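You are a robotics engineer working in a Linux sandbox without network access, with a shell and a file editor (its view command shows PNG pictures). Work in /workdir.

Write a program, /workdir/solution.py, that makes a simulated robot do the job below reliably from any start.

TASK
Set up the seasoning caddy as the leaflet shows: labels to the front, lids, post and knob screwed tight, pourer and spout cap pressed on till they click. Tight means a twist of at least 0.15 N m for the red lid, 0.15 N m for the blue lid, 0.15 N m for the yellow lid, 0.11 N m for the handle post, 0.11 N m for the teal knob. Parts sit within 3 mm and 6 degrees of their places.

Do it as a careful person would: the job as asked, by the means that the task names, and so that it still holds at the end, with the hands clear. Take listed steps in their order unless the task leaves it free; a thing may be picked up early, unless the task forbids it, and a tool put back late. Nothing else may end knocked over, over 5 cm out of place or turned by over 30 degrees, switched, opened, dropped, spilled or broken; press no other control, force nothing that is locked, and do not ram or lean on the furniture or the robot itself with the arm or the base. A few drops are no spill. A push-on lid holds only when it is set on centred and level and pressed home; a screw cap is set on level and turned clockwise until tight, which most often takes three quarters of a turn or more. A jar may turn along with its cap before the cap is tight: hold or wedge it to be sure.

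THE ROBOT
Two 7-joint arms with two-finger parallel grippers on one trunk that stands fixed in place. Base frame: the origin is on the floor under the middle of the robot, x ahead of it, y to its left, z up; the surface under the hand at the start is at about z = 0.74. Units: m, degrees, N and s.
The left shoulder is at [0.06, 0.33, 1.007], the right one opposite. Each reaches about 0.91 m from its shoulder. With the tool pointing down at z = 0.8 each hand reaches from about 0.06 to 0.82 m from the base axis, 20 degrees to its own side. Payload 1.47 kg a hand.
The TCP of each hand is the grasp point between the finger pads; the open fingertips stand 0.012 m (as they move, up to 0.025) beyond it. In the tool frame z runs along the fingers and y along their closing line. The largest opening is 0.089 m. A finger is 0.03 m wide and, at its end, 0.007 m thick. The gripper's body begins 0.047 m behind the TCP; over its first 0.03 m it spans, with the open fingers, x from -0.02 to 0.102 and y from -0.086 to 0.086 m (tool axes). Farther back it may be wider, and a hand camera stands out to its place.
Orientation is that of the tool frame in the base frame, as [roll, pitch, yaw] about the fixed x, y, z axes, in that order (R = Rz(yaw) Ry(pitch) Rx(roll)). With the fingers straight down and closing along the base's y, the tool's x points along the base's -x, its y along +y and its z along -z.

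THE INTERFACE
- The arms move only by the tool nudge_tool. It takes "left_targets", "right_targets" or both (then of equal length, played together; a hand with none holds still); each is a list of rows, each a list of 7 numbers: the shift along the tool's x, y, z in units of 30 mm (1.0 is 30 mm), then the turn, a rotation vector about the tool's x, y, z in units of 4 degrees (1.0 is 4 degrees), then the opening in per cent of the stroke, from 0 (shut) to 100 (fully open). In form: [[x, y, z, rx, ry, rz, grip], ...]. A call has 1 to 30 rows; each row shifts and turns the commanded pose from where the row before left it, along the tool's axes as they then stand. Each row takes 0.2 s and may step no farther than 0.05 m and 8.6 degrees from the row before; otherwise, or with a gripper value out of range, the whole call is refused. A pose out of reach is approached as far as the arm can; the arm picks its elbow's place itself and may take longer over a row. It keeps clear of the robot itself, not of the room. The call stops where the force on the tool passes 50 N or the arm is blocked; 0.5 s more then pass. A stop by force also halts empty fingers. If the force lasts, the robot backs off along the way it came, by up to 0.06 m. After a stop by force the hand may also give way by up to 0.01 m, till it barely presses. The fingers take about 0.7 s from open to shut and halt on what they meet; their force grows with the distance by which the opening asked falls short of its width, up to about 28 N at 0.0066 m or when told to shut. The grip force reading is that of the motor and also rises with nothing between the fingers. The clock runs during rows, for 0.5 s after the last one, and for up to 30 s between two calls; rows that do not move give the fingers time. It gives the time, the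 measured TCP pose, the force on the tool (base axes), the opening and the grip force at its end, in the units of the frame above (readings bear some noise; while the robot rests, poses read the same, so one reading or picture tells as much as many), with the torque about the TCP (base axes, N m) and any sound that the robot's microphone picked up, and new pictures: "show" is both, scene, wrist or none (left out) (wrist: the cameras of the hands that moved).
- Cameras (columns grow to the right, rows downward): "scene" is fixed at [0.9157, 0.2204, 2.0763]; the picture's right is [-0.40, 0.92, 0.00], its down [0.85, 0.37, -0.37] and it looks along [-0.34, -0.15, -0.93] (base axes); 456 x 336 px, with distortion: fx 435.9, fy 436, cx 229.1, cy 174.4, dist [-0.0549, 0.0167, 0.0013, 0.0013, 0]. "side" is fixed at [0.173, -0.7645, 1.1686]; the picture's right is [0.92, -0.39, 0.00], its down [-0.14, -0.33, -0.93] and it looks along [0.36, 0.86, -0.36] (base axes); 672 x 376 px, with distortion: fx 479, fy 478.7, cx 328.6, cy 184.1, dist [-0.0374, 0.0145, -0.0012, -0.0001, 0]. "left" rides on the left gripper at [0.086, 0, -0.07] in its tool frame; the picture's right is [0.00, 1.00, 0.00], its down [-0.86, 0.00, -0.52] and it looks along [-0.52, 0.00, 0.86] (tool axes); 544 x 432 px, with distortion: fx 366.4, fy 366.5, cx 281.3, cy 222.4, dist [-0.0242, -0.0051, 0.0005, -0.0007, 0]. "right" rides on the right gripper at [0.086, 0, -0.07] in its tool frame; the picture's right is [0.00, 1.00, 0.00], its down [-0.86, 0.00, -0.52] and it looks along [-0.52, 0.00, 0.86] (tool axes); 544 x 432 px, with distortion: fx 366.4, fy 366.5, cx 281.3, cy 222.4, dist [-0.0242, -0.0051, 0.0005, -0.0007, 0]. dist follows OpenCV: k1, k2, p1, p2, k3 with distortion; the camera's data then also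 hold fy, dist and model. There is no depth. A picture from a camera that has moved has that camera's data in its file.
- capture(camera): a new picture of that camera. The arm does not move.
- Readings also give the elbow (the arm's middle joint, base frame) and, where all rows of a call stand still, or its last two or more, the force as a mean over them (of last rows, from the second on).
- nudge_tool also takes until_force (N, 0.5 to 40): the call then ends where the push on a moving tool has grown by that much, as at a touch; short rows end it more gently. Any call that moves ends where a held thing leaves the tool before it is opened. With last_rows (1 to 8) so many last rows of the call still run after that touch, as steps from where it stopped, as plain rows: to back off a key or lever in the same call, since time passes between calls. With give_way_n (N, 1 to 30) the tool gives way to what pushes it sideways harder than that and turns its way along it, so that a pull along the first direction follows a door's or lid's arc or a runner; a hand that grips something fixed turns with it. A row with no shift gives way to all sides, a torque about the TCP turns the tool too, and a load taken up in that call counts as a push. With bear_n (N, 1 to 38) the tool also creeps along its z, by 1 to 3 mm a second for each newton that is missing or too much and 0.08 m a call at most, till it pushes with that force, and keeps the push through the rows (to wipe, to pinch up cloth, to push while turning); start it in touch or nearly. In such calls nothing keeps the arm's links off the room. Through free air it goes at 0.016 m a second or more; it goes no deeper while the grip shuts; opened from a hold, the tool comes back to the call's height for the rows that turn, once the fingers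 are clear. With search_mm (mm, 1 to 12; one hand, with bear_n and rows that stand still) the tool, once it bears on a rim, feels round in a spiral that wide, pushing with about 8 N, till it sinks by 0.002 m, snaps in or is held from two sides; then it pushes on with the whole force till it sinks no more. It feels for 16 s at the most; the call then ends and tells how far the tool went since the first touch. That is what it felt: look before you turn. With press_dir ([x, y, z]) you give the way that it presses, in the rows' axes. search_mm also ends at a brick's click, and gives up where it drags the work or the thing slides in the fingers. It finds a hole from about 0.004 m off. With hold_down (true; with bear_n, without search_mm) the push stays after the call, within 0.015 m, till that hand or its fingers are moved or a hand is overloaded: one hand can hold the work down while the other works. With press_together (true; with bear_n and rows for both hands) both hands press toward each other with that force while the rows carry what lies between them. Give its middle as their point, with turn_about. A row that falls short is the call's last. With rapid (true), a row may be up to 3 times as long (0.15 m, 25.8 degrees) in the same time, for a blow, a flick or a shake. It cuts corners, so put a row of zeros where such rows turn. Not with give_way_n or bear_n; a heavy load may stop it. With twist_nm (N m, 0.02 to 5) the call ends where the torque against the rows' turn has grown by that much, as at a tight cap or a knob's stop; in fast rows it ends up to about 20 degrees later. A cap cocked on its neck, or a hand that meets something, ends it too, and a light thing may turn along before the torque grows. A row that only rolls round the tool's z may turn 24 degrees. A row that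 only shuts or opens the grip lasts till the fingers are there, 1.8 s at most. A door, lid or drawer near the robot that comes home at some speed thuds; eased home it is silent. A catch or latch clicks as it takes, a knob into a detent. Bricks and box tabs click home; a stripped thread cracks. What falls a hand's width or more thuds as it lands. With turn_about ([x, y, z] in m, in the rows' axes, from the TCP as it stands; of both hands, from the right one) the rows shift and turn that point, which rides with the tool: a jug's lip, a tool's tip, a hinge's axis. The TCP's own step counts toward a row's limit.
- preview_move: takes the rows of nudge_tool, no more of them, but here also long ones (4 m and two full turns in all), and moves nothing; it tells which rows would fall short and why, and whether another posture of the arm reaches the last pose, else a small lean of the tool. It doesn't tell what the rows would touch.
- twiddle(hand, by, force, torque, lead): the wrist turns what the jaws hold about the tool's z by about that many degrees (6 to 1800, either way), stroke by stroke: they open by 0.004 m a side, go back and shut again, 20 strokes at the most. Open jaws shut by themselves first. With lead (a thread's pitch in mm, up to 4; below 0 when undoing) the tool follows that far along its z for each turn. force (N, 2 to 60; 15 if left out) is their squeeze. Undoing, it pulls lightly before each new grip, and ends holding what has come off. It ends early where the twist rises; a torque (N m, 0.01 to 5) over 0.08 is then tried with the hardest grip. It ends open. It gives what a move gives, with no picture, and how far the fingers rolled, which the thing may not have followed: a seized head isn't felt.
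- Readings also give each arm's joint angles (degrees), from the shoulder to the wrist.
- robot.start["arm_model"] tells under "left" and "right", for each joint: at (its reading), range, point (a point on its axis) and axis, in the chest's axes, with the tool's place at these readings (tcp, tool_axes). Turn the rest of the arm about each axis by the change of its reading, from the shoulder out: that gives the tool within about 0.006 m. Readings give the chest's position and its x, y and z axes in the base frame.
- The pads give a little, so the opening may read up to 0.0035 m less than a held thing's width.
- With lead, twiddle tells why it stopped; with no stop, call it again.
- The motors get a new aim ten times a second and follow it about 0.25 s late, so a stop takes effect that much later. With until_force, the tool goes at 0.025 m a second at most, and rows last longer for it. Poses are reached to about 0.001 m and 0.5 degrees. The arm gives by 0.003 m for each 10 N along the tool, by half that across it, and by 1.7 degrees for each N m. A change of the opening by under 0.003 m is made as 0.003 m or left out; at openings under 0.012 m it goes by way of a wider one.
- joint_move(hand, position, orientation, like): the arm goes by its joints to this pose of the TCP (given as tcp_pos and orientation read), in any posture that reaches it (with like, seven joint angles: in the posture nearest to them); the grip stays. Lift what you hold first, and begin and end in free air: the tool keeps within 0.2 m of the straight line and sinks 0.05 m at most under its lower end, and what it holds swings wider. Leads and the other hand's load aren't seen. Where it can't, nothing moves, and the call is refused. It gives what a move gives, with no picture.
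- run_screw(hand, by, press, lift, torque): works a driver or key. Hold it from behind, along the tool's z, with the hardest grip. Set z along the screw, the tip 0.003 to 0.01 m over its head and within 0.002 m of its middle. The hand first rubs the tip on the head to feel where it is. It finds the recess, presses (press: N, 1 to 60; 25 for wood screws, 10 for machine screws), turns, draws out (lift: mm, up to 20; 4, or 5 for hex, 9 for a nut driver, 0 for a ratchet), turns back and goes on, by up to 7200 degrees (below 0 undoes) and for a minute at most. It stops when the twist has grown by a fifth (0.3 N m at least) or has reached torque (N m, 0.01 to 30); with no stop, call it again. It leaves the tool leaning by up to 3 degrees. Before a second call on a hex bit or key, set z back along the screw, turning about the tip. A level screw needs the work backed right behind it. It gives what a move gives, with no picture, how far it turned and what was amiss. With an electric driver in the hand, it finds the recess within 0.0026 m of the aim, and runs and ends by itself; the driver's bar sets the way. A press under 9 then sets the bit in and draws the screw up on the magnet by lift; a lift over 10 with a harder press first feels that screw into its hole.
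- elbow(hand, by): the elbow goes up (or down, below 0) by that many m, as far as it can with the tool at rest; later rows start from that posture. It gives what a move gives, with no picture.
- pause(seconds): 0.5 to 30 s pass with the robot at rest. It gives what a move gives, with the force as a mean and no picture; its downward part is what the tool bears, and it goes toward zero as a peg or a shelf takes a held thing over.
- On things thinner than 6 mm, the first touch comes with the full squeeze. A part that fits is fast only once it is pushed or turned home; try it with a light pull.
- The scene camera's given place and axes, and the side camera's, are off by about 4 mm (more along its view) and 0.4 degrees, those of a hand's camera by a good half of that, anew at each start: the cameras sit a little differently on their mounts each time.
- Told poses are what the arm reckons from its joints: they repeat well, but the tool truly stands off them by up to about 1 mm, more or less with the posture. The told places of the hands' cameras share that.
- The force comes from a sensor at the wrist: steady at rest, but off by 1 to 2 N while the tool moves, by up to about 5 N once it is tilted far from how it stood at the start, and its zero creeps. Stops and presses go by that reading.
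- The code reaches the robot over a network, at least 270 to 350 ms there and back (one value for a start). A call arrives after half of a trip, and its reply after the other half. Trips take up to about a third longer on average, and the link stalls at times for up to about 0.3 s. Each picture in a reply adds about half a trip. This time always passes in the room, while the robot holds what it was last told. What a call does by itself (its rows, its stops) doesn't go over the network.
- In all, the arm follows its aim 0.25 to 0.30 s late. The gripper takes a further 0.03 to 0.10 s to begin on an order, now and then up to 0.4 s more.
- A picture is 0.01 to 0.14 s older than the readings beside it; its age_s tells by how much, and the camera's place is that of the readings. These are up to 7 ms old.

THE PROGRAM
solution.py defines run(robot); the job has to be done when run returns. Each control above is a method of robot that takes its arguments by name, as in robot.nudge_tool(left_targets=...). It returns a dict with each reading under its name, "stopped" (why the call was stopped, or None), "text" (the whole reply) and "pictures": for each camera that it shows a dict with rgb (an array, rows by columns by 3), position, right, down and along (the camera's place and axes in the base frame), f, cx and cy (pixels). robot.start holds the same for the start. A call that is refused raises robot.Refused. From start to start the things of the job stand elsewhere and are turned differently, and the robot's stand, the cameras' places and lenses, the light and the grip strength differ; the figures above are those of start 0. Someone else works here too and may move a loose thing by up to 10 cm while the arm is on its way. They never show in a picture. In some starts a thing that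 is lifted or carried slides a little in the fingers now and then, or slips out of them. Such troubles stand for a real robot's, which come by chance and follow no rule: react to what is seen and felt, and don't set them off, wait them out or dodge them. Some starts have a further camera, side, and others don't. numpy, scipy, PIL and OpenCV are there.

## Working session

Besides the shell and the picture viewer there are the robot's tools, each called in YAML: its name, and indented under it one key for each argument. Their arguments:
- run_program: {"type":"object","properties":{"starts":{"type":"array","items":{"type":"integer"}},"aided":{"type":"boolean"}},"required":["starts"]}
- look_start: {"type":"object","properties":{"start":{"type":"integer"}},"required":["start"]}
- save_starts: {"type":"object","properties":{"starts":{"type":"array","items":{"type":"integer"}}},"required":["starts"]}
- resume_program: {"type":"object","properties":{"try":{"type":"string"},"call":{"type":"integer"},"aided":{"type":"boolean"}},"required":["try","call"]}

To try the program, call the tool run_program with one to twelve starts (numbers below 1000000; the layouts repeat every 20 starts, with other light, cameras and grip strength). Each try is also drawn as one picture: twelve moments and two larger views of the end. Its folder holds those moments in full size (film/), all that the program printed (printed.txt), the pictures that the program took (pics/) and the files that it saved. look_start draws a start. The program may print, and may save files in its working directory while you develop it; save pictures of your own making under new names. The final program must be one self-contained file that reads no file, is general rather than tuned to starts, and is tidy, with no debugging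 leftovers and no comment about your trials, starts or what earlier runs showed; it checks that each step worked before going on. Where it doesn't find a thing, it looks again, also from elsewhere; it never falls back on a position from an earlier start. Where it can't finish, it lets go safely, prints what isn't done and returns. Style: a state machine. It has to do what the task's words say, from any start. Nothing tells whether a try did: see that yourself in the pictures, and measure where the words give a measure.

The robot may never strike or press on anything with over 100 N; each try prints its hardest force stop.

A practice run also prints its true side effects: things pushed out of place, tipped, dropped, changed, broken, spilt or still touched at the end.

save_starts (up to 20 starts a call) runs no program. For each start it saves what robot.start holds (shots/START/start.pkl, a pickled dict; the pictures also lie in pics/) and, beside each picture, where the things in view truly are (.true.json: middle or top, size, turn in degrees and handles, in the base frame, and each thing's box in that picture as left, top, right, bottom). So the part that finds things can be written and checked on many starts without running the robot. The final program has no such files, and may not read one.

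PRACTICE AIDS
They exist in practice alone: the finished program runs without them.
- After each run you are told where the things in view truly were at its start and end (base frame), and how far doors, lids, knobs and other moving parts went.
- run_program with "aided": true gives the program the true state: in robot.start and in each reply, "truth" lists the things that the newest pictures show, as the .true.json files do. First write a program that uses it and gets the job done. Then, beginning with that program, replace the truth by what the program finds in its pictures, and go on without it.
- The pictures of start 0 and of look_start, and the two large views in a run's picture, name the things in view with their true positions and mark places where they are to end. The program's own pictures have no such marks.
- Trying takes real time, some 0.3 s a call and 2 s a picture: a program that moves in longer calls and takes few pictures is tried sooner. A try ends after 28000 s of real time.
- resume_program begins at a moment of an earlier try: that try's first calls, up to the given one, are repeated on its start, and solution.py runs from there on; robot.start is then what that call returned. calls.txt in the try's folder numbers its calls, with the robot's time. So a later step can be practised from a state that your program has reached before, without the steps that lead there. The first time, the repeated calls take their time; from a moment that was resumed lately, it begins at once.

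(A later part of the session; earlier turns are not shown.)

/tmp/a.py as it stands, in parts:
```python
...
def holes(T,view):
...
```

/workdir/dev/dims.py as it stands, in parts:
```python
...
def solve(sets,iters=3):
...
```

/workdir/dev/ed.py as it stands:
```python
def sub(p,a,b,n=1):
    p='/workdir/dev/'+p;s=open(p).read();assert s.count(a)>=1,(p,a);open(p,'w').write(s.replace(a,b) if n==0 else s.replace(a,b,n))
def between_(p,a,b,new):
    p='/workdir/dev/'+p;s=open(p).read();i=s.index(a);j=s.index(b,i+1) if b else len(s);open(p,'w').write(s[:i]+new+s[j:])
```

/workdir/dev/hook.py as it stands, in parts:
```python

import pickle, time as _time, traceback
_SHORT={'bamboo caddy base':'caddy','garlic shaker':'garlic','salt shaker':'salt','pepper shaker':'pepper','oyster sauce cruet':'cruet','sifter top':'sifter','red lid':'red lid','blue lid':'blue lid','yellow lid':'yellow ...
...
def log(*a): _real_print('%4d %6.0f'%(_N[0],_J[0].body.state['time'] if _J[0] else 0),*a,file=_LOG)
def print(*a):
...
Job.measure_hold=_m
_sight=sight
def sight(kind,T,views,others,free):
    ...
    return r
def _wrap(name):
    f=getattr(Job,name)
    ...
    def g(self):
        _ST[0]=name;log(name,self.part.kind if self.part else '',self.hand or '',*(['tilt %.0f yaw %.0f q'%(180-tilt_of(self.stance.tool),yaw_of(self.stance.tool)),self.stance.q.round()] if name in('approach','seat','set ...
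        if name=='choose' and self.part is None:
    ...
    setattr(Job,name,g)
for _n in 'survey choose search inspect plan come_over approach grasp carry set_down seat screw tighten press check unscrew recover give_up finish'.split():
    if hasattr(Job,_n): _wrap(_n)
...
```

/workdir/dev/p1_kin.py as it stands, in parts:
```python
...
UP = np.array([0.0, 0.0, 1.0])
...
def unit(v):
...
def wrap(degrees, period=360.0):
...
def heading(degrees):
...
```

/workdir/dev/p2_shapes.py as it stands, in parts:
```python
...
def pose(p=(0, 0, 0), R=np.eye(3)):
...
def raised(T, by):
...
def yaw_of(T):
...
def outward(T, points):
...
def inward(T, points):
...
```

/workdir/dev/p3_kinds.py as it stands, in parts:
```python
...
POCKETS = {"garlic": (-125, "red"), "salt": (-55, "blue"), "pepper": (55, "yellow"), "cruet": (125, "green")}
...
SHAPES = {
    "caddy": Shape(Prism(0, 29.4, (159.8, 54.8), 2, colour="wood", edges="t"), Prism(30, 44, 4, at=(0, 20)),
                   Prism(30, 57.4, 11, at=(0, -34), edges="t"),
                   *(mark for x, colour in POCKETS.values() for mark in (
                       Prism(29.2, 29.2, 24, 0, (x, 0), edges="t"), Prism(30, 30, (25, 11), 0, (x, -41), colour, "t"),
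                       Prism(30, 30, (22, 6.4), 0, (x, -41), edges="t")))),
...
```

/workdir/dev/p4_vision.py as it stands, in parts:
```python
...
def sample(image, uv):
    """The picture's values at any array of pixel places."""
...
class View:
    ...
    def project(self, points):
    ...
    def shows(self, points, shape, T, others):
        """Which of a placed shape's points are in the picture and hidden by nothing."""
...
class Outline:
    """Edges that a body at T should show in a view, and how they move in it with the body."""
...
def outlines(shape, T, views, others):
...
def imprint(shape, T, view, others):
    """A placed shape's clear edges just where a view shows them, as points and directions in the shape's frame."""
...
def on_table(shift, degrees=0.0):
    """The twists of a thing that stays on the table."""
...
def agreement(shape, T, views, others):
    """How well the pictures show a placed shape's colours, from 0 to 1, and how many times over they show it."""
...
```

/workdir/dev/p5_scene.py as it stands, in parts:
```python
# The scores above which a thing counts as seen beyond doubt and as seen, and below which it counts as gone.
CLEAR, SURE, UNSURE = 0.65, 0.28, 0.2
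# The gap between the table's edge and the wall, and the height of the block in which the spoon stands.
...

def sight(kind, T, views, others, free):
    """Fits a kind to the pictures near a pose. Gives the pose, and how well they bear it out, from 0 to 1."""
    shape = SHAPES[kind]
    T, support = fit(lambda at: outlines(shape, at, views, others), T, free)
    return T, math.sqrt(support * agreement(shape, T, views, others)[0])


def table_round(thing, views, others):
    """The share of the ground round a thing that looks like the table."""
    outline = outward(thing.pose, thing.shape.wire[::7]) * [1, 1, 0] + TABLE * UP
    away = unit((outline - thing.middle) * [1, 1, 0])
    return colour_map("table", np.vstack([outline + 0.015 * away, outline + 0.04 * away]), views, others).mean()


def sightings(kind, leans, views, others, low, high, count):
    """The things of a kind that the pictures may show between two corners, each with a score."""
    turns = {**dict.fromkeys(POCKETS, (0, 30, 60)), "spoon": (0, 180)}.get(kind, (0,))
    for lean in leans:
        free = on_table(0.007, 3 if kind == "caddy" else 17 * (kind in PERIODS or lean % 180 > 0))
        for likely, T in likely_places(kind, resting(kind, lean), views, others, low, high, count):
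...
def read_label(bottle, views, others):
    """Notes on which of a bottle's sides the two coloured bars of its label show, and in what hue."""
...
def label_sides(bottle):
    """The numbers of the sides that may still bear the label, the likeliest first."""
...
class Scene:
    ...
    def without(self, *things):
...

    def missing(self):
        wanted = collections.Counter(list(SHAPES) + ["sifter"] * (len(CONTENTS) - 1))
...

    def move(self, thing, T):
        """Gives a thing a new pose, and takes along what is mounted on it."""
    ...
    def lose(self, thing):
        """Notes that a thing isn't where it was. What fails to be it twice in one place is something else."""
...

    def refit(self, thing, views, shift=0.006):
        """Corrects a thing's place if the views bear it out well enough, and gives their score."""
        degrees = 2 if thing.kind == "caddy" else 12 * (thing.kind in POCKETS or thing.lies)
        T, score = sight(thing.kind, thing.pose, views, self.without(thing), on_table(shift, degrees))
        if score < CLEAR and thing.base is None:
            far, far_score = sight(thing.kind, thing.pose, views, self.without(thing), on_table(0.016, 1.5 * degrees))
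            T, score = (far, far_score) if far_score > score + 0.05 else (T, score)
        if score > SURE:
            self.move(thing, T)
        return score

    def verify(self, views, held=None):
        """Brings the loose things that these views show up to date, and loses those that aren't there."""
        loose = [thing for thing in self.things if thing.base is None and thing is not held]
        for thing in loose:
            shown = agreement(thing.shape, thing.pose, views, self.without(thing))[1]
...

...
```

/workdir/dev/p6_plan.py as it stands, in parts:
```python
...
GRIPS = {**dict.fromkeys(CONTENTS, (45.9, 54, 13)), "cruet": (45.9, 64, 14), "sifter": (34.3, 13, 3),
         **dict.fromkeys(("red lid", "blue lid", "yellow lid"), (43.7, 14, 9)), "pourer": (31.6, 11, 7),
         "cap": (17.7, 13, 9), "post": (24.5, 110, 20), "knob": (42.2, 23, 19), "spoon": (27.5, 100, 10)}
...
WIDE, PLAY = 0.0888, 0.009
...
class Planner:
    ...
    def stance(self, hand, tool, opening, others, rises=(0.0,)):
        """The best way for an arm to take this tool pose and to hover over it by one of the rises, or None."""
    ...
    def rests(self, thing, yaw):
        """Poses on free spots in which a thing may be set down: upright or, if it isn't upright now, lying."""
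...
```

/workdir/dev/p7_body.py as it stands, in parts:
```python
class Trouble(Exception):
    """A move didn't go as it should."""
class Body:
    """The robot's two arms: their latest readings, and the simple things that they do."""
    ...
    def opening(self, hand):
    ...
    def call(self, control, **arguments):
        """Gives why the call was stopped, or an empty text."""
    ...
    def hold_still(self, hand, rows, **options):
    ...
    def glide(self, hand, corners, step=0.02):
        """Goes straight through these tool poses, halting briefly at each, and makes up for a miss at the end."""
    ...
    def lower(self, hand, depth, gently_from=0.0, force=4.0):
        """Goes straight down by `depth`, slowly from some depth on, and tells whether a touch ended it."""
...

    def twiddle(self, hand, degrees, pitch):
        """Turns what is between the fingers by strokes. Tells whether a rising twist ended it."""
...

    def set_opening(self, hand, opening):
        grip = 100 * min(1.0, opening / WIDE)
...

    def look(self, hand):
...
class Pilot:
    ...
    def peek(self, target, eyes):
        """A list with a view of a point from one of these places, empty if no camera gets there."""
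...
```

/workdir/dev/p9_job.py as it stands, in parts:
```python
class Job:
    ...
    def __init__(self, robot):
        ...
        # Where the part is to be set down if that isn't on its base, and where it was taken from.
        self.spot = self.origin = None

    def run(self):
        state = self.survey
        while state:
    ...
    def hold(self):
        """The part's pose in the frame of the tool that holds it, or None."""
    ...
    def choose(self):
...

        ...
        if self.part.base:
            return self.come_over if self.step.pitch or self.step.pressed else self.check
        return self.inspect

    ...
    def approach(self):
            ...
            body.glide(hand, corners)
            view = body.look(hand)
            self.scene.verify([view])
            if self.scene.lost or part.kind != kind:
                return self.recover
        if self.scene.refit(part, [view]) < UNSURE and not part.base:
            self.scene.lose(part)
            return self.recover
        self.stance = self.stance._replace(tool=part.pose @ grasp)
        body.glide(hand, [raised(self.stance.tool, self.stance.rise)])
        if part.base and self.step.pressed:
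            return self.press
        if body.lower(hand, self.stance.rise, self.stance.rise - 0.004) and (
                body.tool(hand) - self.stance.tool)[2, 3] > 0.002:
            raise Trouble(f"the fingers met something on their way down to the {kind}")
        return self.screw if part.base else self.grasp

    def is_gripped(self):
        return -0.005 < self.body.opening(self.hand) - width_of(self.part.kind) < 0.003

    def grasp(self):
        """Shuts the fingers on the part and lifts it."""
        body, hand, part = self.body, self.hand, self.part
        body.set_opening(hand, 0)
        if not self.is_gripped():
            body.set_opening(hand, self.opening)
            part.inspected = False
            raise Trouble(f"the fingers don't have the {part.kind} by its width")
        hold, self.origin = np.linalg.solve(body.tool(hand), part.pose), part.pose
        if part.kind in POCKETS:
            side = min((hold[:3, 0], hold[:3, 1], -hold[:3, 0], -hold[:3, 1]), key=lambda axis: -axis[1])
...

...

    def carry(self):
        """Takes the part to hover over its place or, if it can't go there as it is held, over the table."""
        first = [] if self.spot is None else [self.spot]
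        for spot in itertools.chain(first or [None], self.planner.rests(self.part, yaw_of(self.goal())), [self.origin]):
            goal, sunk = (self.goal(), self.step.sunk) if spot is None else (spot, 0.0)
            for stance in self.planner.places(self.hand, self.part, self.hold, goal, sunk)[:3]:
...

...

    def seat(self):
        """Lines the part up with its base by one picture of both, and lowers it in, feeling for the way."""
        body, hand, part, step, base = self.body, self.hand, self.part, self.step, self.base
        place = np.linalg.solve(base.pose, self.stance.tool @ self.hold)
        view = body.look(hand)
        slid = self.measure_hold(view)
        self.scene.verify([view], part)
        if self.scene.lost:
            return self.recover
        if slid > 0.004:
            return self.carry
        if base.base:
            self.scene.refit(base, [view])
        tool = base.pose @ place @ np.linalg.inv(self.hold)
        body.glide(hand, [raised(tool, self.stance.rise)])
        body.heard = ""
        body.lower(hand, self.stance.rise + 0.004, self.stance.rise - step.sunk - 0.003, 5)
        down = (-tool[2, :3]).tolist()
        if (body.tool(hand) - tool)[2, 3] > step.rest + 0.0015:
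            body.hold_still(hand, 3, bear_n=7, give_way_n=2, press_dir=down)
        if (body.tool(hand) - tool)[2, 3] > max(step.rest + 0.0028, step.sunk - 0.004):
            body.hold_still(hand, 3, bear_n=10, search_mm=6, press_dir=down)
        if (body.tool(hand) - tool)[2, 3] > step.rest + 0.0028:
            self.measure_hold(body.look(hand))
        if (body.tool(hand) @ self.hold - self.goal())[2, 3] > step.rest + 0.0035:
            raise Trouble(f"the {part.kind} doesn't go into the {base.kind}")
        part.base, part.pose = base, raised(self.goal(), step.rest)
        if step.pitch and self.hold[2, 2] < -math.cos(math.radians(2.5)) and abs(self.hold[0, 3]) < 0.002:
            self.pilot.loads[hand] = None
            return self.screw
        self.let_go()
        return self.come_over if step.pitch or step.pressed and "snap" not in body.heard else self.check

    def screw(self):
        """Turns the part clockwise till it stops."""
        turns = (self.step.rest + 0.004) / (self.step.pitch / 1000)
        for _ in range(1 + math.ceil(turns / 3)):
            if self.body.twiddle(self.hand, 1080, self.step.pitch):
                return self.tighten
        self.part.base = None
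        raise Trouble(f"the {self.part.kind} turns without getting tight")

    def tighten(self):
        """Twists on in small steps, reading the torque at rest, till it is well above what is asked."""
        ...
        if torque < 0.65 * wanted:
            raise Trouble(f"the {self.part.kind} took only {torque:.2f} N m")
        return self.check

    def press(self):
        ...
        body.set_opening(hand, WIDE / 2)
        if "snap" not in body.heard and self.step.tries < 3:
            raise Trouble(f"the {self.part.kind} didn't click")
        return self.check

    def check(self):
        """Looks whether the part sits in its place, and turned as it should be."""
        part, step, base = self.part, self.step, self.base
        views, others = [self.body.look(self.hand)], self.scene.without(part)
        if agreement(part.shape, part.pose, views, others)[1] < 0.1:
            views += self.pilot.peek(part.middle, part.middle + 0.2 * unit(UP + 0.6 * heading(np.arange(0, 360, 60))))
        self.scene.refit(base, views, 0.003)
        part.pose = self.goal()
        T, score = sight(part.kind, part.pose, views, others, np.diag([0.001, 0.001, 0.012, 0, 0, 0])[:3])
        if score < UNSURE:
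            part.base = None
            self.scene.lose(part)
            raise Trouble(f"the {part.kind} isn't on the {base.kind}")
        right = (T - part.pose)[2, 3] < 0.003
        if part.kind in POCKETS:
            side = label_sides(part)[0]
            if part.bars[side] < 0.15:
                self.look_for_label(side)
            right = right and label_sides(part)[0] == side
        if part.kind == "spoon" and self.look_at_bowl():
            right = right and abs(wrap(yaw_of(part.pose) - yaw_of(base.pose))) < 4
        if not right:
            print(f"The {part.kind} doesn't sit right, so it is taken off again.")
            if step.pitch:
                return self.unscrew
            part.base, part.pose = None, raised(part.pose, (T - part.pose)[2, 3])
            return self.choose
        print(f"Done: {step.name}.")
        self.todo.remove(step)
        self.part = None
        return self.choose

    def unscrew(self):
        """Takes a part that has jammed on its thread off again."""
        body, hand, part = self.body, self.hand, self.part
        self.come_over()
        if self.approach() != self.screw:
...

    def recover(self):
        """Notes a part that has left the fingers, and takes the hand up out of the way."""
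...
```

```bash
cd /workdir && cat > /tmp/e.py <<'E'
exec(open('/workdir/dev/ed.py').read())
between_('p5_scene.py','def sight(','def table_round','''def sight(kind, T, views, others, free):
    """Fits a kind to the pictures near a pose. Gives the pose, and how well they bear it out, from 0 to 1."""
    shape = SHAPES[kind]
    T, support = fit(lambda at: outlines(shape, at, views, others), T, free)
    if kind == "sifter" and any(lacks_holes(T, view, others) for view in views):
        return T, 0.0
    return T, math.sqrt(support * agreement(shape, T, views, others)[0])


def lacks_holes(T, view, others):
    """Whether a close view onto a sifter's top fails to show its ring of eight holes."""
    angles = np.arange(0.0, 360.0, 7.5)
    ring, eye = outward(T, 0.0098 * heading(angles) + 0.017 * UP), inward(T, view.eye)
    shade = np.log(sample(view.image, view.project(ring)).mean(axis=1) + 8)
    return (np.linalg.norm(eye) < 0.25 and unit(eye)[2] > 0.6 and view.shows(ring, SHAPES["sifter"], T, others).all()
            and abs(np.mean(shade * np.exp(8j * np.radians(angles)))) < 0.1)


''')
between_('p5_scene.py','    def refit(','    def verify(','''    def refit(self, thing, views, shift=0.006):
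        """Corrects the place of a thing and of all on its axis, if the views bear it out. Gives their score."""
        degrees = 2 if thing.kind == "caddy" else 12 * (thing.kind in POCKETS or thing.lies)
        T, score = sight(thing.kind, thing.pose, views, self.without(thing), on_table(shift, degrees))
        if score < CLEAR and thing.base is None:
            far, far_score = sight(thing.kind, thing.pose, views, self.without(thing), on_table(0.016, 1.5 * degrees))
            T, score = (far, far_score) if far_score > score + 0.1 else (T, score)
        lowest = thing
        while lowest.base and lowest.base.base:
            lowest = lowest.base
        if score > SURE:
            self.move(lowest, T @ np.linalg.solve(thing.pose, lowest.pose))
        return score

''')
sub('p5_scene.py','CLEAR, SURE, UNSURE = 0.65,','CLEAR, SURE, UNSURE = 0.55,')
sub('p5_scene.py','''    def missing(self):''','''    def top_of(self, thing):
        """The uppermost of the things that are mounted on a thing's axis."""
        return next((self.top_of(rider) for rider in self.things if rider.base is thing and thing.base), thing)

    def missing(self):''')

between_('p9_job.py','        hold, self.origin = np','    def carry(','''        view = body.look(hand)
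        hold, self.origin = np.linalg.solve(view.tool, part.pose), part.pose
        hold[1, 3] -= outward(hold, GRIPS[part.kind][1] / 1000 * UP)[1]
        self.edges = imprint(part.shape, view.tool @ hold, view, self.scene.without(part))
        self.pilot.loads[hand] = part, hold
        body.glide(hand, [raised(view.tool, self.stance.rise)], 0.01)
        return self.carry

    def measure_hold(self, view):
        """Sees whether the part has slid in the fingers, by its edges as they showed when it was taken.

        Gives how far it has moved since the last look."""
        part, axis = self.part, view.tool[:3, 1]
        if not self.is_gripped():
            raise Trouble(f"the {part.kind} has left the fingers")
        part.pose = before = view.tool @ self.hold
        slides = np.array([[*UP, 0, 0, 0], [*np.cross(axis, UP), 0, 0, 0],
                           [*np.cross(axis, (before - view.tool)[:3, 3]), *axis]])
        needed = None
        for free in ((0.0003, 0.0003, 0.002), (0.016, 0.0005, 0.005), (0.016, 0.008, 0.2)) if self.edges else ():
            T, support = fit(lambda at: [Outline(view, at, *self.edges)], before, slides * np.array(free)[:, None])
            if needed is None or support > needed:
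                part.pose, needed = T if needed else before, max(0.38, 1.2 * support + 0.05)
        self.pilot.loads[self.hand] = part, np.linalg.solve(view.tool, part.pose)
        if part.kind in POCKETS:
            read_label(part, [view], self.scene.without(part))
        return np.linalg.norm(outward(part.pose, part.shape.wire) - outward(before, part.shape.wire), axis=1).max()

''')
sub('p9_job.py','''        for spot in itertools.chain(first or [None], self.planner.rests(self.part, yaw_of(self.goal())), [self.origin]):
''','''        spots = self.planner.rests(self.part, yaw_of(self.goal()))
        for spot in itertools.chain(first or [None], spots, [self.origin, raised(self.origin, 0.008)]):
''')
sub('p9_job.py','''        self.spot = self.origin = None
''','''        self.spot = self.origin = None
        # Its edges as they showed between the fingers, and the degrees by which it has been turned on its thread.
        self.edges, self.turned = None, 0.0
''')
between_('p9_job.py','    def seat(','    def tighten(','''    def seat(self):
        """Lines the part up with its base by one picture of both, and sets it in."""
        body, hand, part, step, base = self.body, self.hand, self.part, self.step, self.base
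        place = np.linalg.solve(base.pose, self.stance.tool @ self.hold)
        view = body.look(hand)
        slid = self.measure_hold(view)
        self.scene.verify([view], part)
        if self.scene.lost:
            return self.recover
        if slid > 0.003:
            return self.carry
        if base.base:
            self.scene.refit(self.scene.top_of(base), [view], 0.004)
        tool = base.pose @ place @ np.linalg.inv(self.hold)
        body.glide(hand, [raised(tool, self.stance.rise)])
        body.heard = ""
        if body.insert(hand, raised(tool, step.rest), step.sunk - step.rest) > 0.0028:
            self.measure_hold(body.look(hand))
        off = (body.tool(hand) @ self.hold - self.goal())[:3, 3]
        if off[2] > step.rest + 0.0035 or np.linalg.norm(off[:2]) > 0.008:
            raise Trouble(f"the {part.kind} doesn't go into the {base.kind}")
        part.base, part.pose, self.turned = base, raised(self.goal(), step.rest), 0.0
        if step.pitch and self.hold[2, 2] < -math.cos(math.radians(2.5)) and abs(self.hold[0, 3]) < 0.002:
            self.pilot.loads[hand] = None
            return self.screw
        self.let_go()
        if step.pressed and "snap" in body.heard:
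            return self.tick_off
        return self.come_over if step.pitch or step.pressed else self.check

    def screw(self):
        """Turns the part clockwise till it stops. One that stops at once sits askew on its thread."""
        for _ in range(4):
            stopped, turned = self.body.twiddle(self.hand, 1080, self.step.pitch)
            self.turned += turned
            if stopped:
                return self.tighten if self.turned > 200 else self.unscrew
        self.part.base, self.part.pose = None, raised(self.goal(), self.step.rest)
        raise Trouble(f"the {self.part.kind} turns without getting tight")

''')
sub('p9_job.py','''took only {torque:.2f} N m")
        return self.check''','''took only {torque:.2f} N m")
        return self.tick_off''')
between_('p9_job.py','''        if "snap" not in body.heard and self.step.tries < 3:''','    def recover(','''        if "snap" not in body.heard and self.step.tries < 3:
            raise Trouble(f"the {self.part.kind} didn't click")
        return self.tick_off if "snap" in body.heard else self.check

    def is_in_place(self, views):
        part = self.part
        if self.base.kind == "caddy":
            self.scene.refit(self.base, views, 0.003)
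        part.pose = self.goal()
        return bool(views) and self.scene.refit(part, views, 0.003) > SURE

    def check(self):
        """Looks whether the part sits in its place, and turned as it should be."""
        part, base, right = self.part, self.base, True
        eyes = part.middle + 0.2 * unit(UP + 0.5 * heading(np.arange(0, 360, 60)))
        if not (self.look_at_bowl() if part.kind == "spoon" else self.is_in_place([self.body.look(self.hand)])
                or self.is_in_place(self.pilot.peek(part.middle, eyes))):
            part.base = None
            self.scene.lose(part)
            raise Trouble(f"the {part.kind} isn't on the {base.kind}")
        if part.kind in POCKETS:
            side = label_sides(part)[0]
            if part.bars[side] < 0.15:
                self.look_for_label(side)
            right = label_sides(part)[0] == side
        if part.kind == "spoon":
            right = abs(wrap(yaw_of(part.pose) - yaw_of(base.pose))) < 4
        if right:
            return self.tick_off
        print(f"The {part.kind} is turned the wrong way, so it is taken out again.")
        part.base = None
        return self.choose

    def tick_off(self):
        print(f"Done: {self.step.name}.")
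        self.part.pose = self.part.pose if self.part.kind in POCKETS else self.goal()
        self.todo.remove(self.step)
        self.part = None
        return self.choose

    def unscrew(self):
        """Frees a part that has jammed on its thread, to set it on anew."""
        self.body.twiddle(self.hand, -self.turned - 120, self.step.pitch)
        self.part.base, self.part.pose, self.spot = None, raised(self.goal(), self.step.rest), None
        self.step.tries += 1
        return self.grasp if self.step.tries <= self.MOST_TRIES else self.recover

''')
sub('p9_job.py','''            return self.come_over if self.step.pitch or self.step.pressed else self.check
        return self.inspect''','''            return self.come_over if self.step.pitch or self.step.pressed else self.check
        return self.inspect''')
between_('p7_body.py','    def twiddle(','    def set_opening','''    def insert(self, hand, end, depth):
        """Goes down to a pose that lies `depth` inside a seat, feeling for the way in. Gives the height left."""
        down = (-end[2, :3]).tolist()

        def height():
            return (self.tool(hand) - end)[2, 3]

        self.lower(hand, height() + 0.004, height() - depth - 0.003, 5)
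        for _ in range(3):
            before = height()
            if before < 0.0015:
                break
            self.hold_still(hand, 5, bear_n=7, give_way_n=2, press_dir=down)
            if height() > before - 0.001:
                if height() > 0.0028:
                    self.hold_still(hand, 3, bear_n=10, search_mm=5, press_dir=down)
                if height() > before - 0.002:
                    break
        return height()

    def twiddle(self, hand, degrees, pitch):
        """Turns what is between the fingers by strokes. Gives whether a rising twist ended it, and how far it went."""
        stopped = self.call("twiddle", hand=hand, by=degrees, force=28, torque=0.25, lead=math.copysign(pitch, degrees))
        self.grips[hand] = 100 * min(1.0, self.opening(hand) / WIDE)
        return "twist" in stopped, abs(self.state["fingers rolled"])

''')
sub('hook.py',"press check unscrew","press check tick_off unscrew")
between_('hook.py','_sight=sight','def _wrap','''_tw=Body.twist
def _t(self,hand):
    r=_tw(self,hand)
    if _ST[0]=='tighten' and sys._getframe(1).f_code.co_name=='tighten': _TQ.append(r)
    return r
Body.twist=_t;_TQ=[]
''')
sub('hook.py','import pickle,','import pickle, sys,')
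sub('hook.py',"        _ST[0]=name;","        if _TQ: log('    torques',np.round(_TQ,2));_TQ.clear()\n        _ST[0]=name;")
E
python3 /tmp/e.py; grep -n "rolled" -r runs/01[2-4]*/printed.txt runs/01[2-4]*/calls.txt | head -3; grep -n "rolled" dev/*.py
```

```text
runs/013_start5/printed.txt:10:twiddle t 519.0 [0.6064 0.1338 0.9007] yaw 159.4 F [0.0, -0.2, -0.2] M [0.02, 0.01, 0.01] w 0.0377 0.1 ['fingers rolled: 1100.0', 'strokes: 7']
runs/013_start5/printed.txt:20:twiddle t 631.4 [0.6061 0.1341 0.9534] yaw 160.0 F [-0.1, -0.1, -0.1] M [0.01, -0.01, 0.0] w 0.0615 0.2 ['fingers rolled: 1100.0', 'strokes: 7']
runs/014_start5/printed.txt:1:twiddle t 729.0 [0.6064 0.1339 0.9448] yaw 159.5 F [-0.1, -0.2, -0.1] M [0.02, 0.0, 0.01] w 0.0615 0.1 ['fingers rolled: 1100.0', 'strokes: 7']
dev/hook.py:21:    extra=[l for l in self.state['text'].splitlines() if l.startswith(('heard','fingers rolled'))]
dev/p7_body.py:121:        return "twist" in stopped, abs(self.state["fingers rolled"])
```

```bash
cd /workdir; cat build.sh; wc -l dev/p*.py dev/hook.py
```

```text
#!/bin/bash
# build.sh            -> final program ; build.sh dev [STOPKIND] [snapfile] -> with the debugging hook
cd /workdir; cat dev/p[0-9]_*.py > solution.py
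if [ "$1" = dev ]; then python3 - "$2" "$3" >> solution.py <<'P'
import sys,pickle,base64,zlib,os
stop,snap=sys.argv[1:3]
print('\nSTOP=%r'%(stop if stop!='-' else ''))
if snap:
    d=os.path.dirname(snap);n=d.split('start')[-1]
    import glob
    st=pickle.load(open(sorted(glob.glob('/workdir/runs/*_start%s/start.pkl'%n))[-1],'rb'))
    print('SNAP=%r'%base64.b64encode(zlib.compress(pickle.dumps((pickle.load(open(snap,'rb')),st)))).decode())
else: print('SNAP=None')
P
cat dev/hook.py >> solution.py; fi
python3 -m py_compile solution.py && wc -l solution.py
   158 dev/p1_kin.py
   174 dev/p2_shapes.py
    81 dev/p3_kinds.py
   321 dev/p4_vision.py
   280 dev/p5_scene.py
   254 dev/p6_plan.py
   210 dev/p7_body.py
    25 dev/p8_steps.py
   441 dev/p9_job.py
    97 dev/hook.py
  2041 total
```

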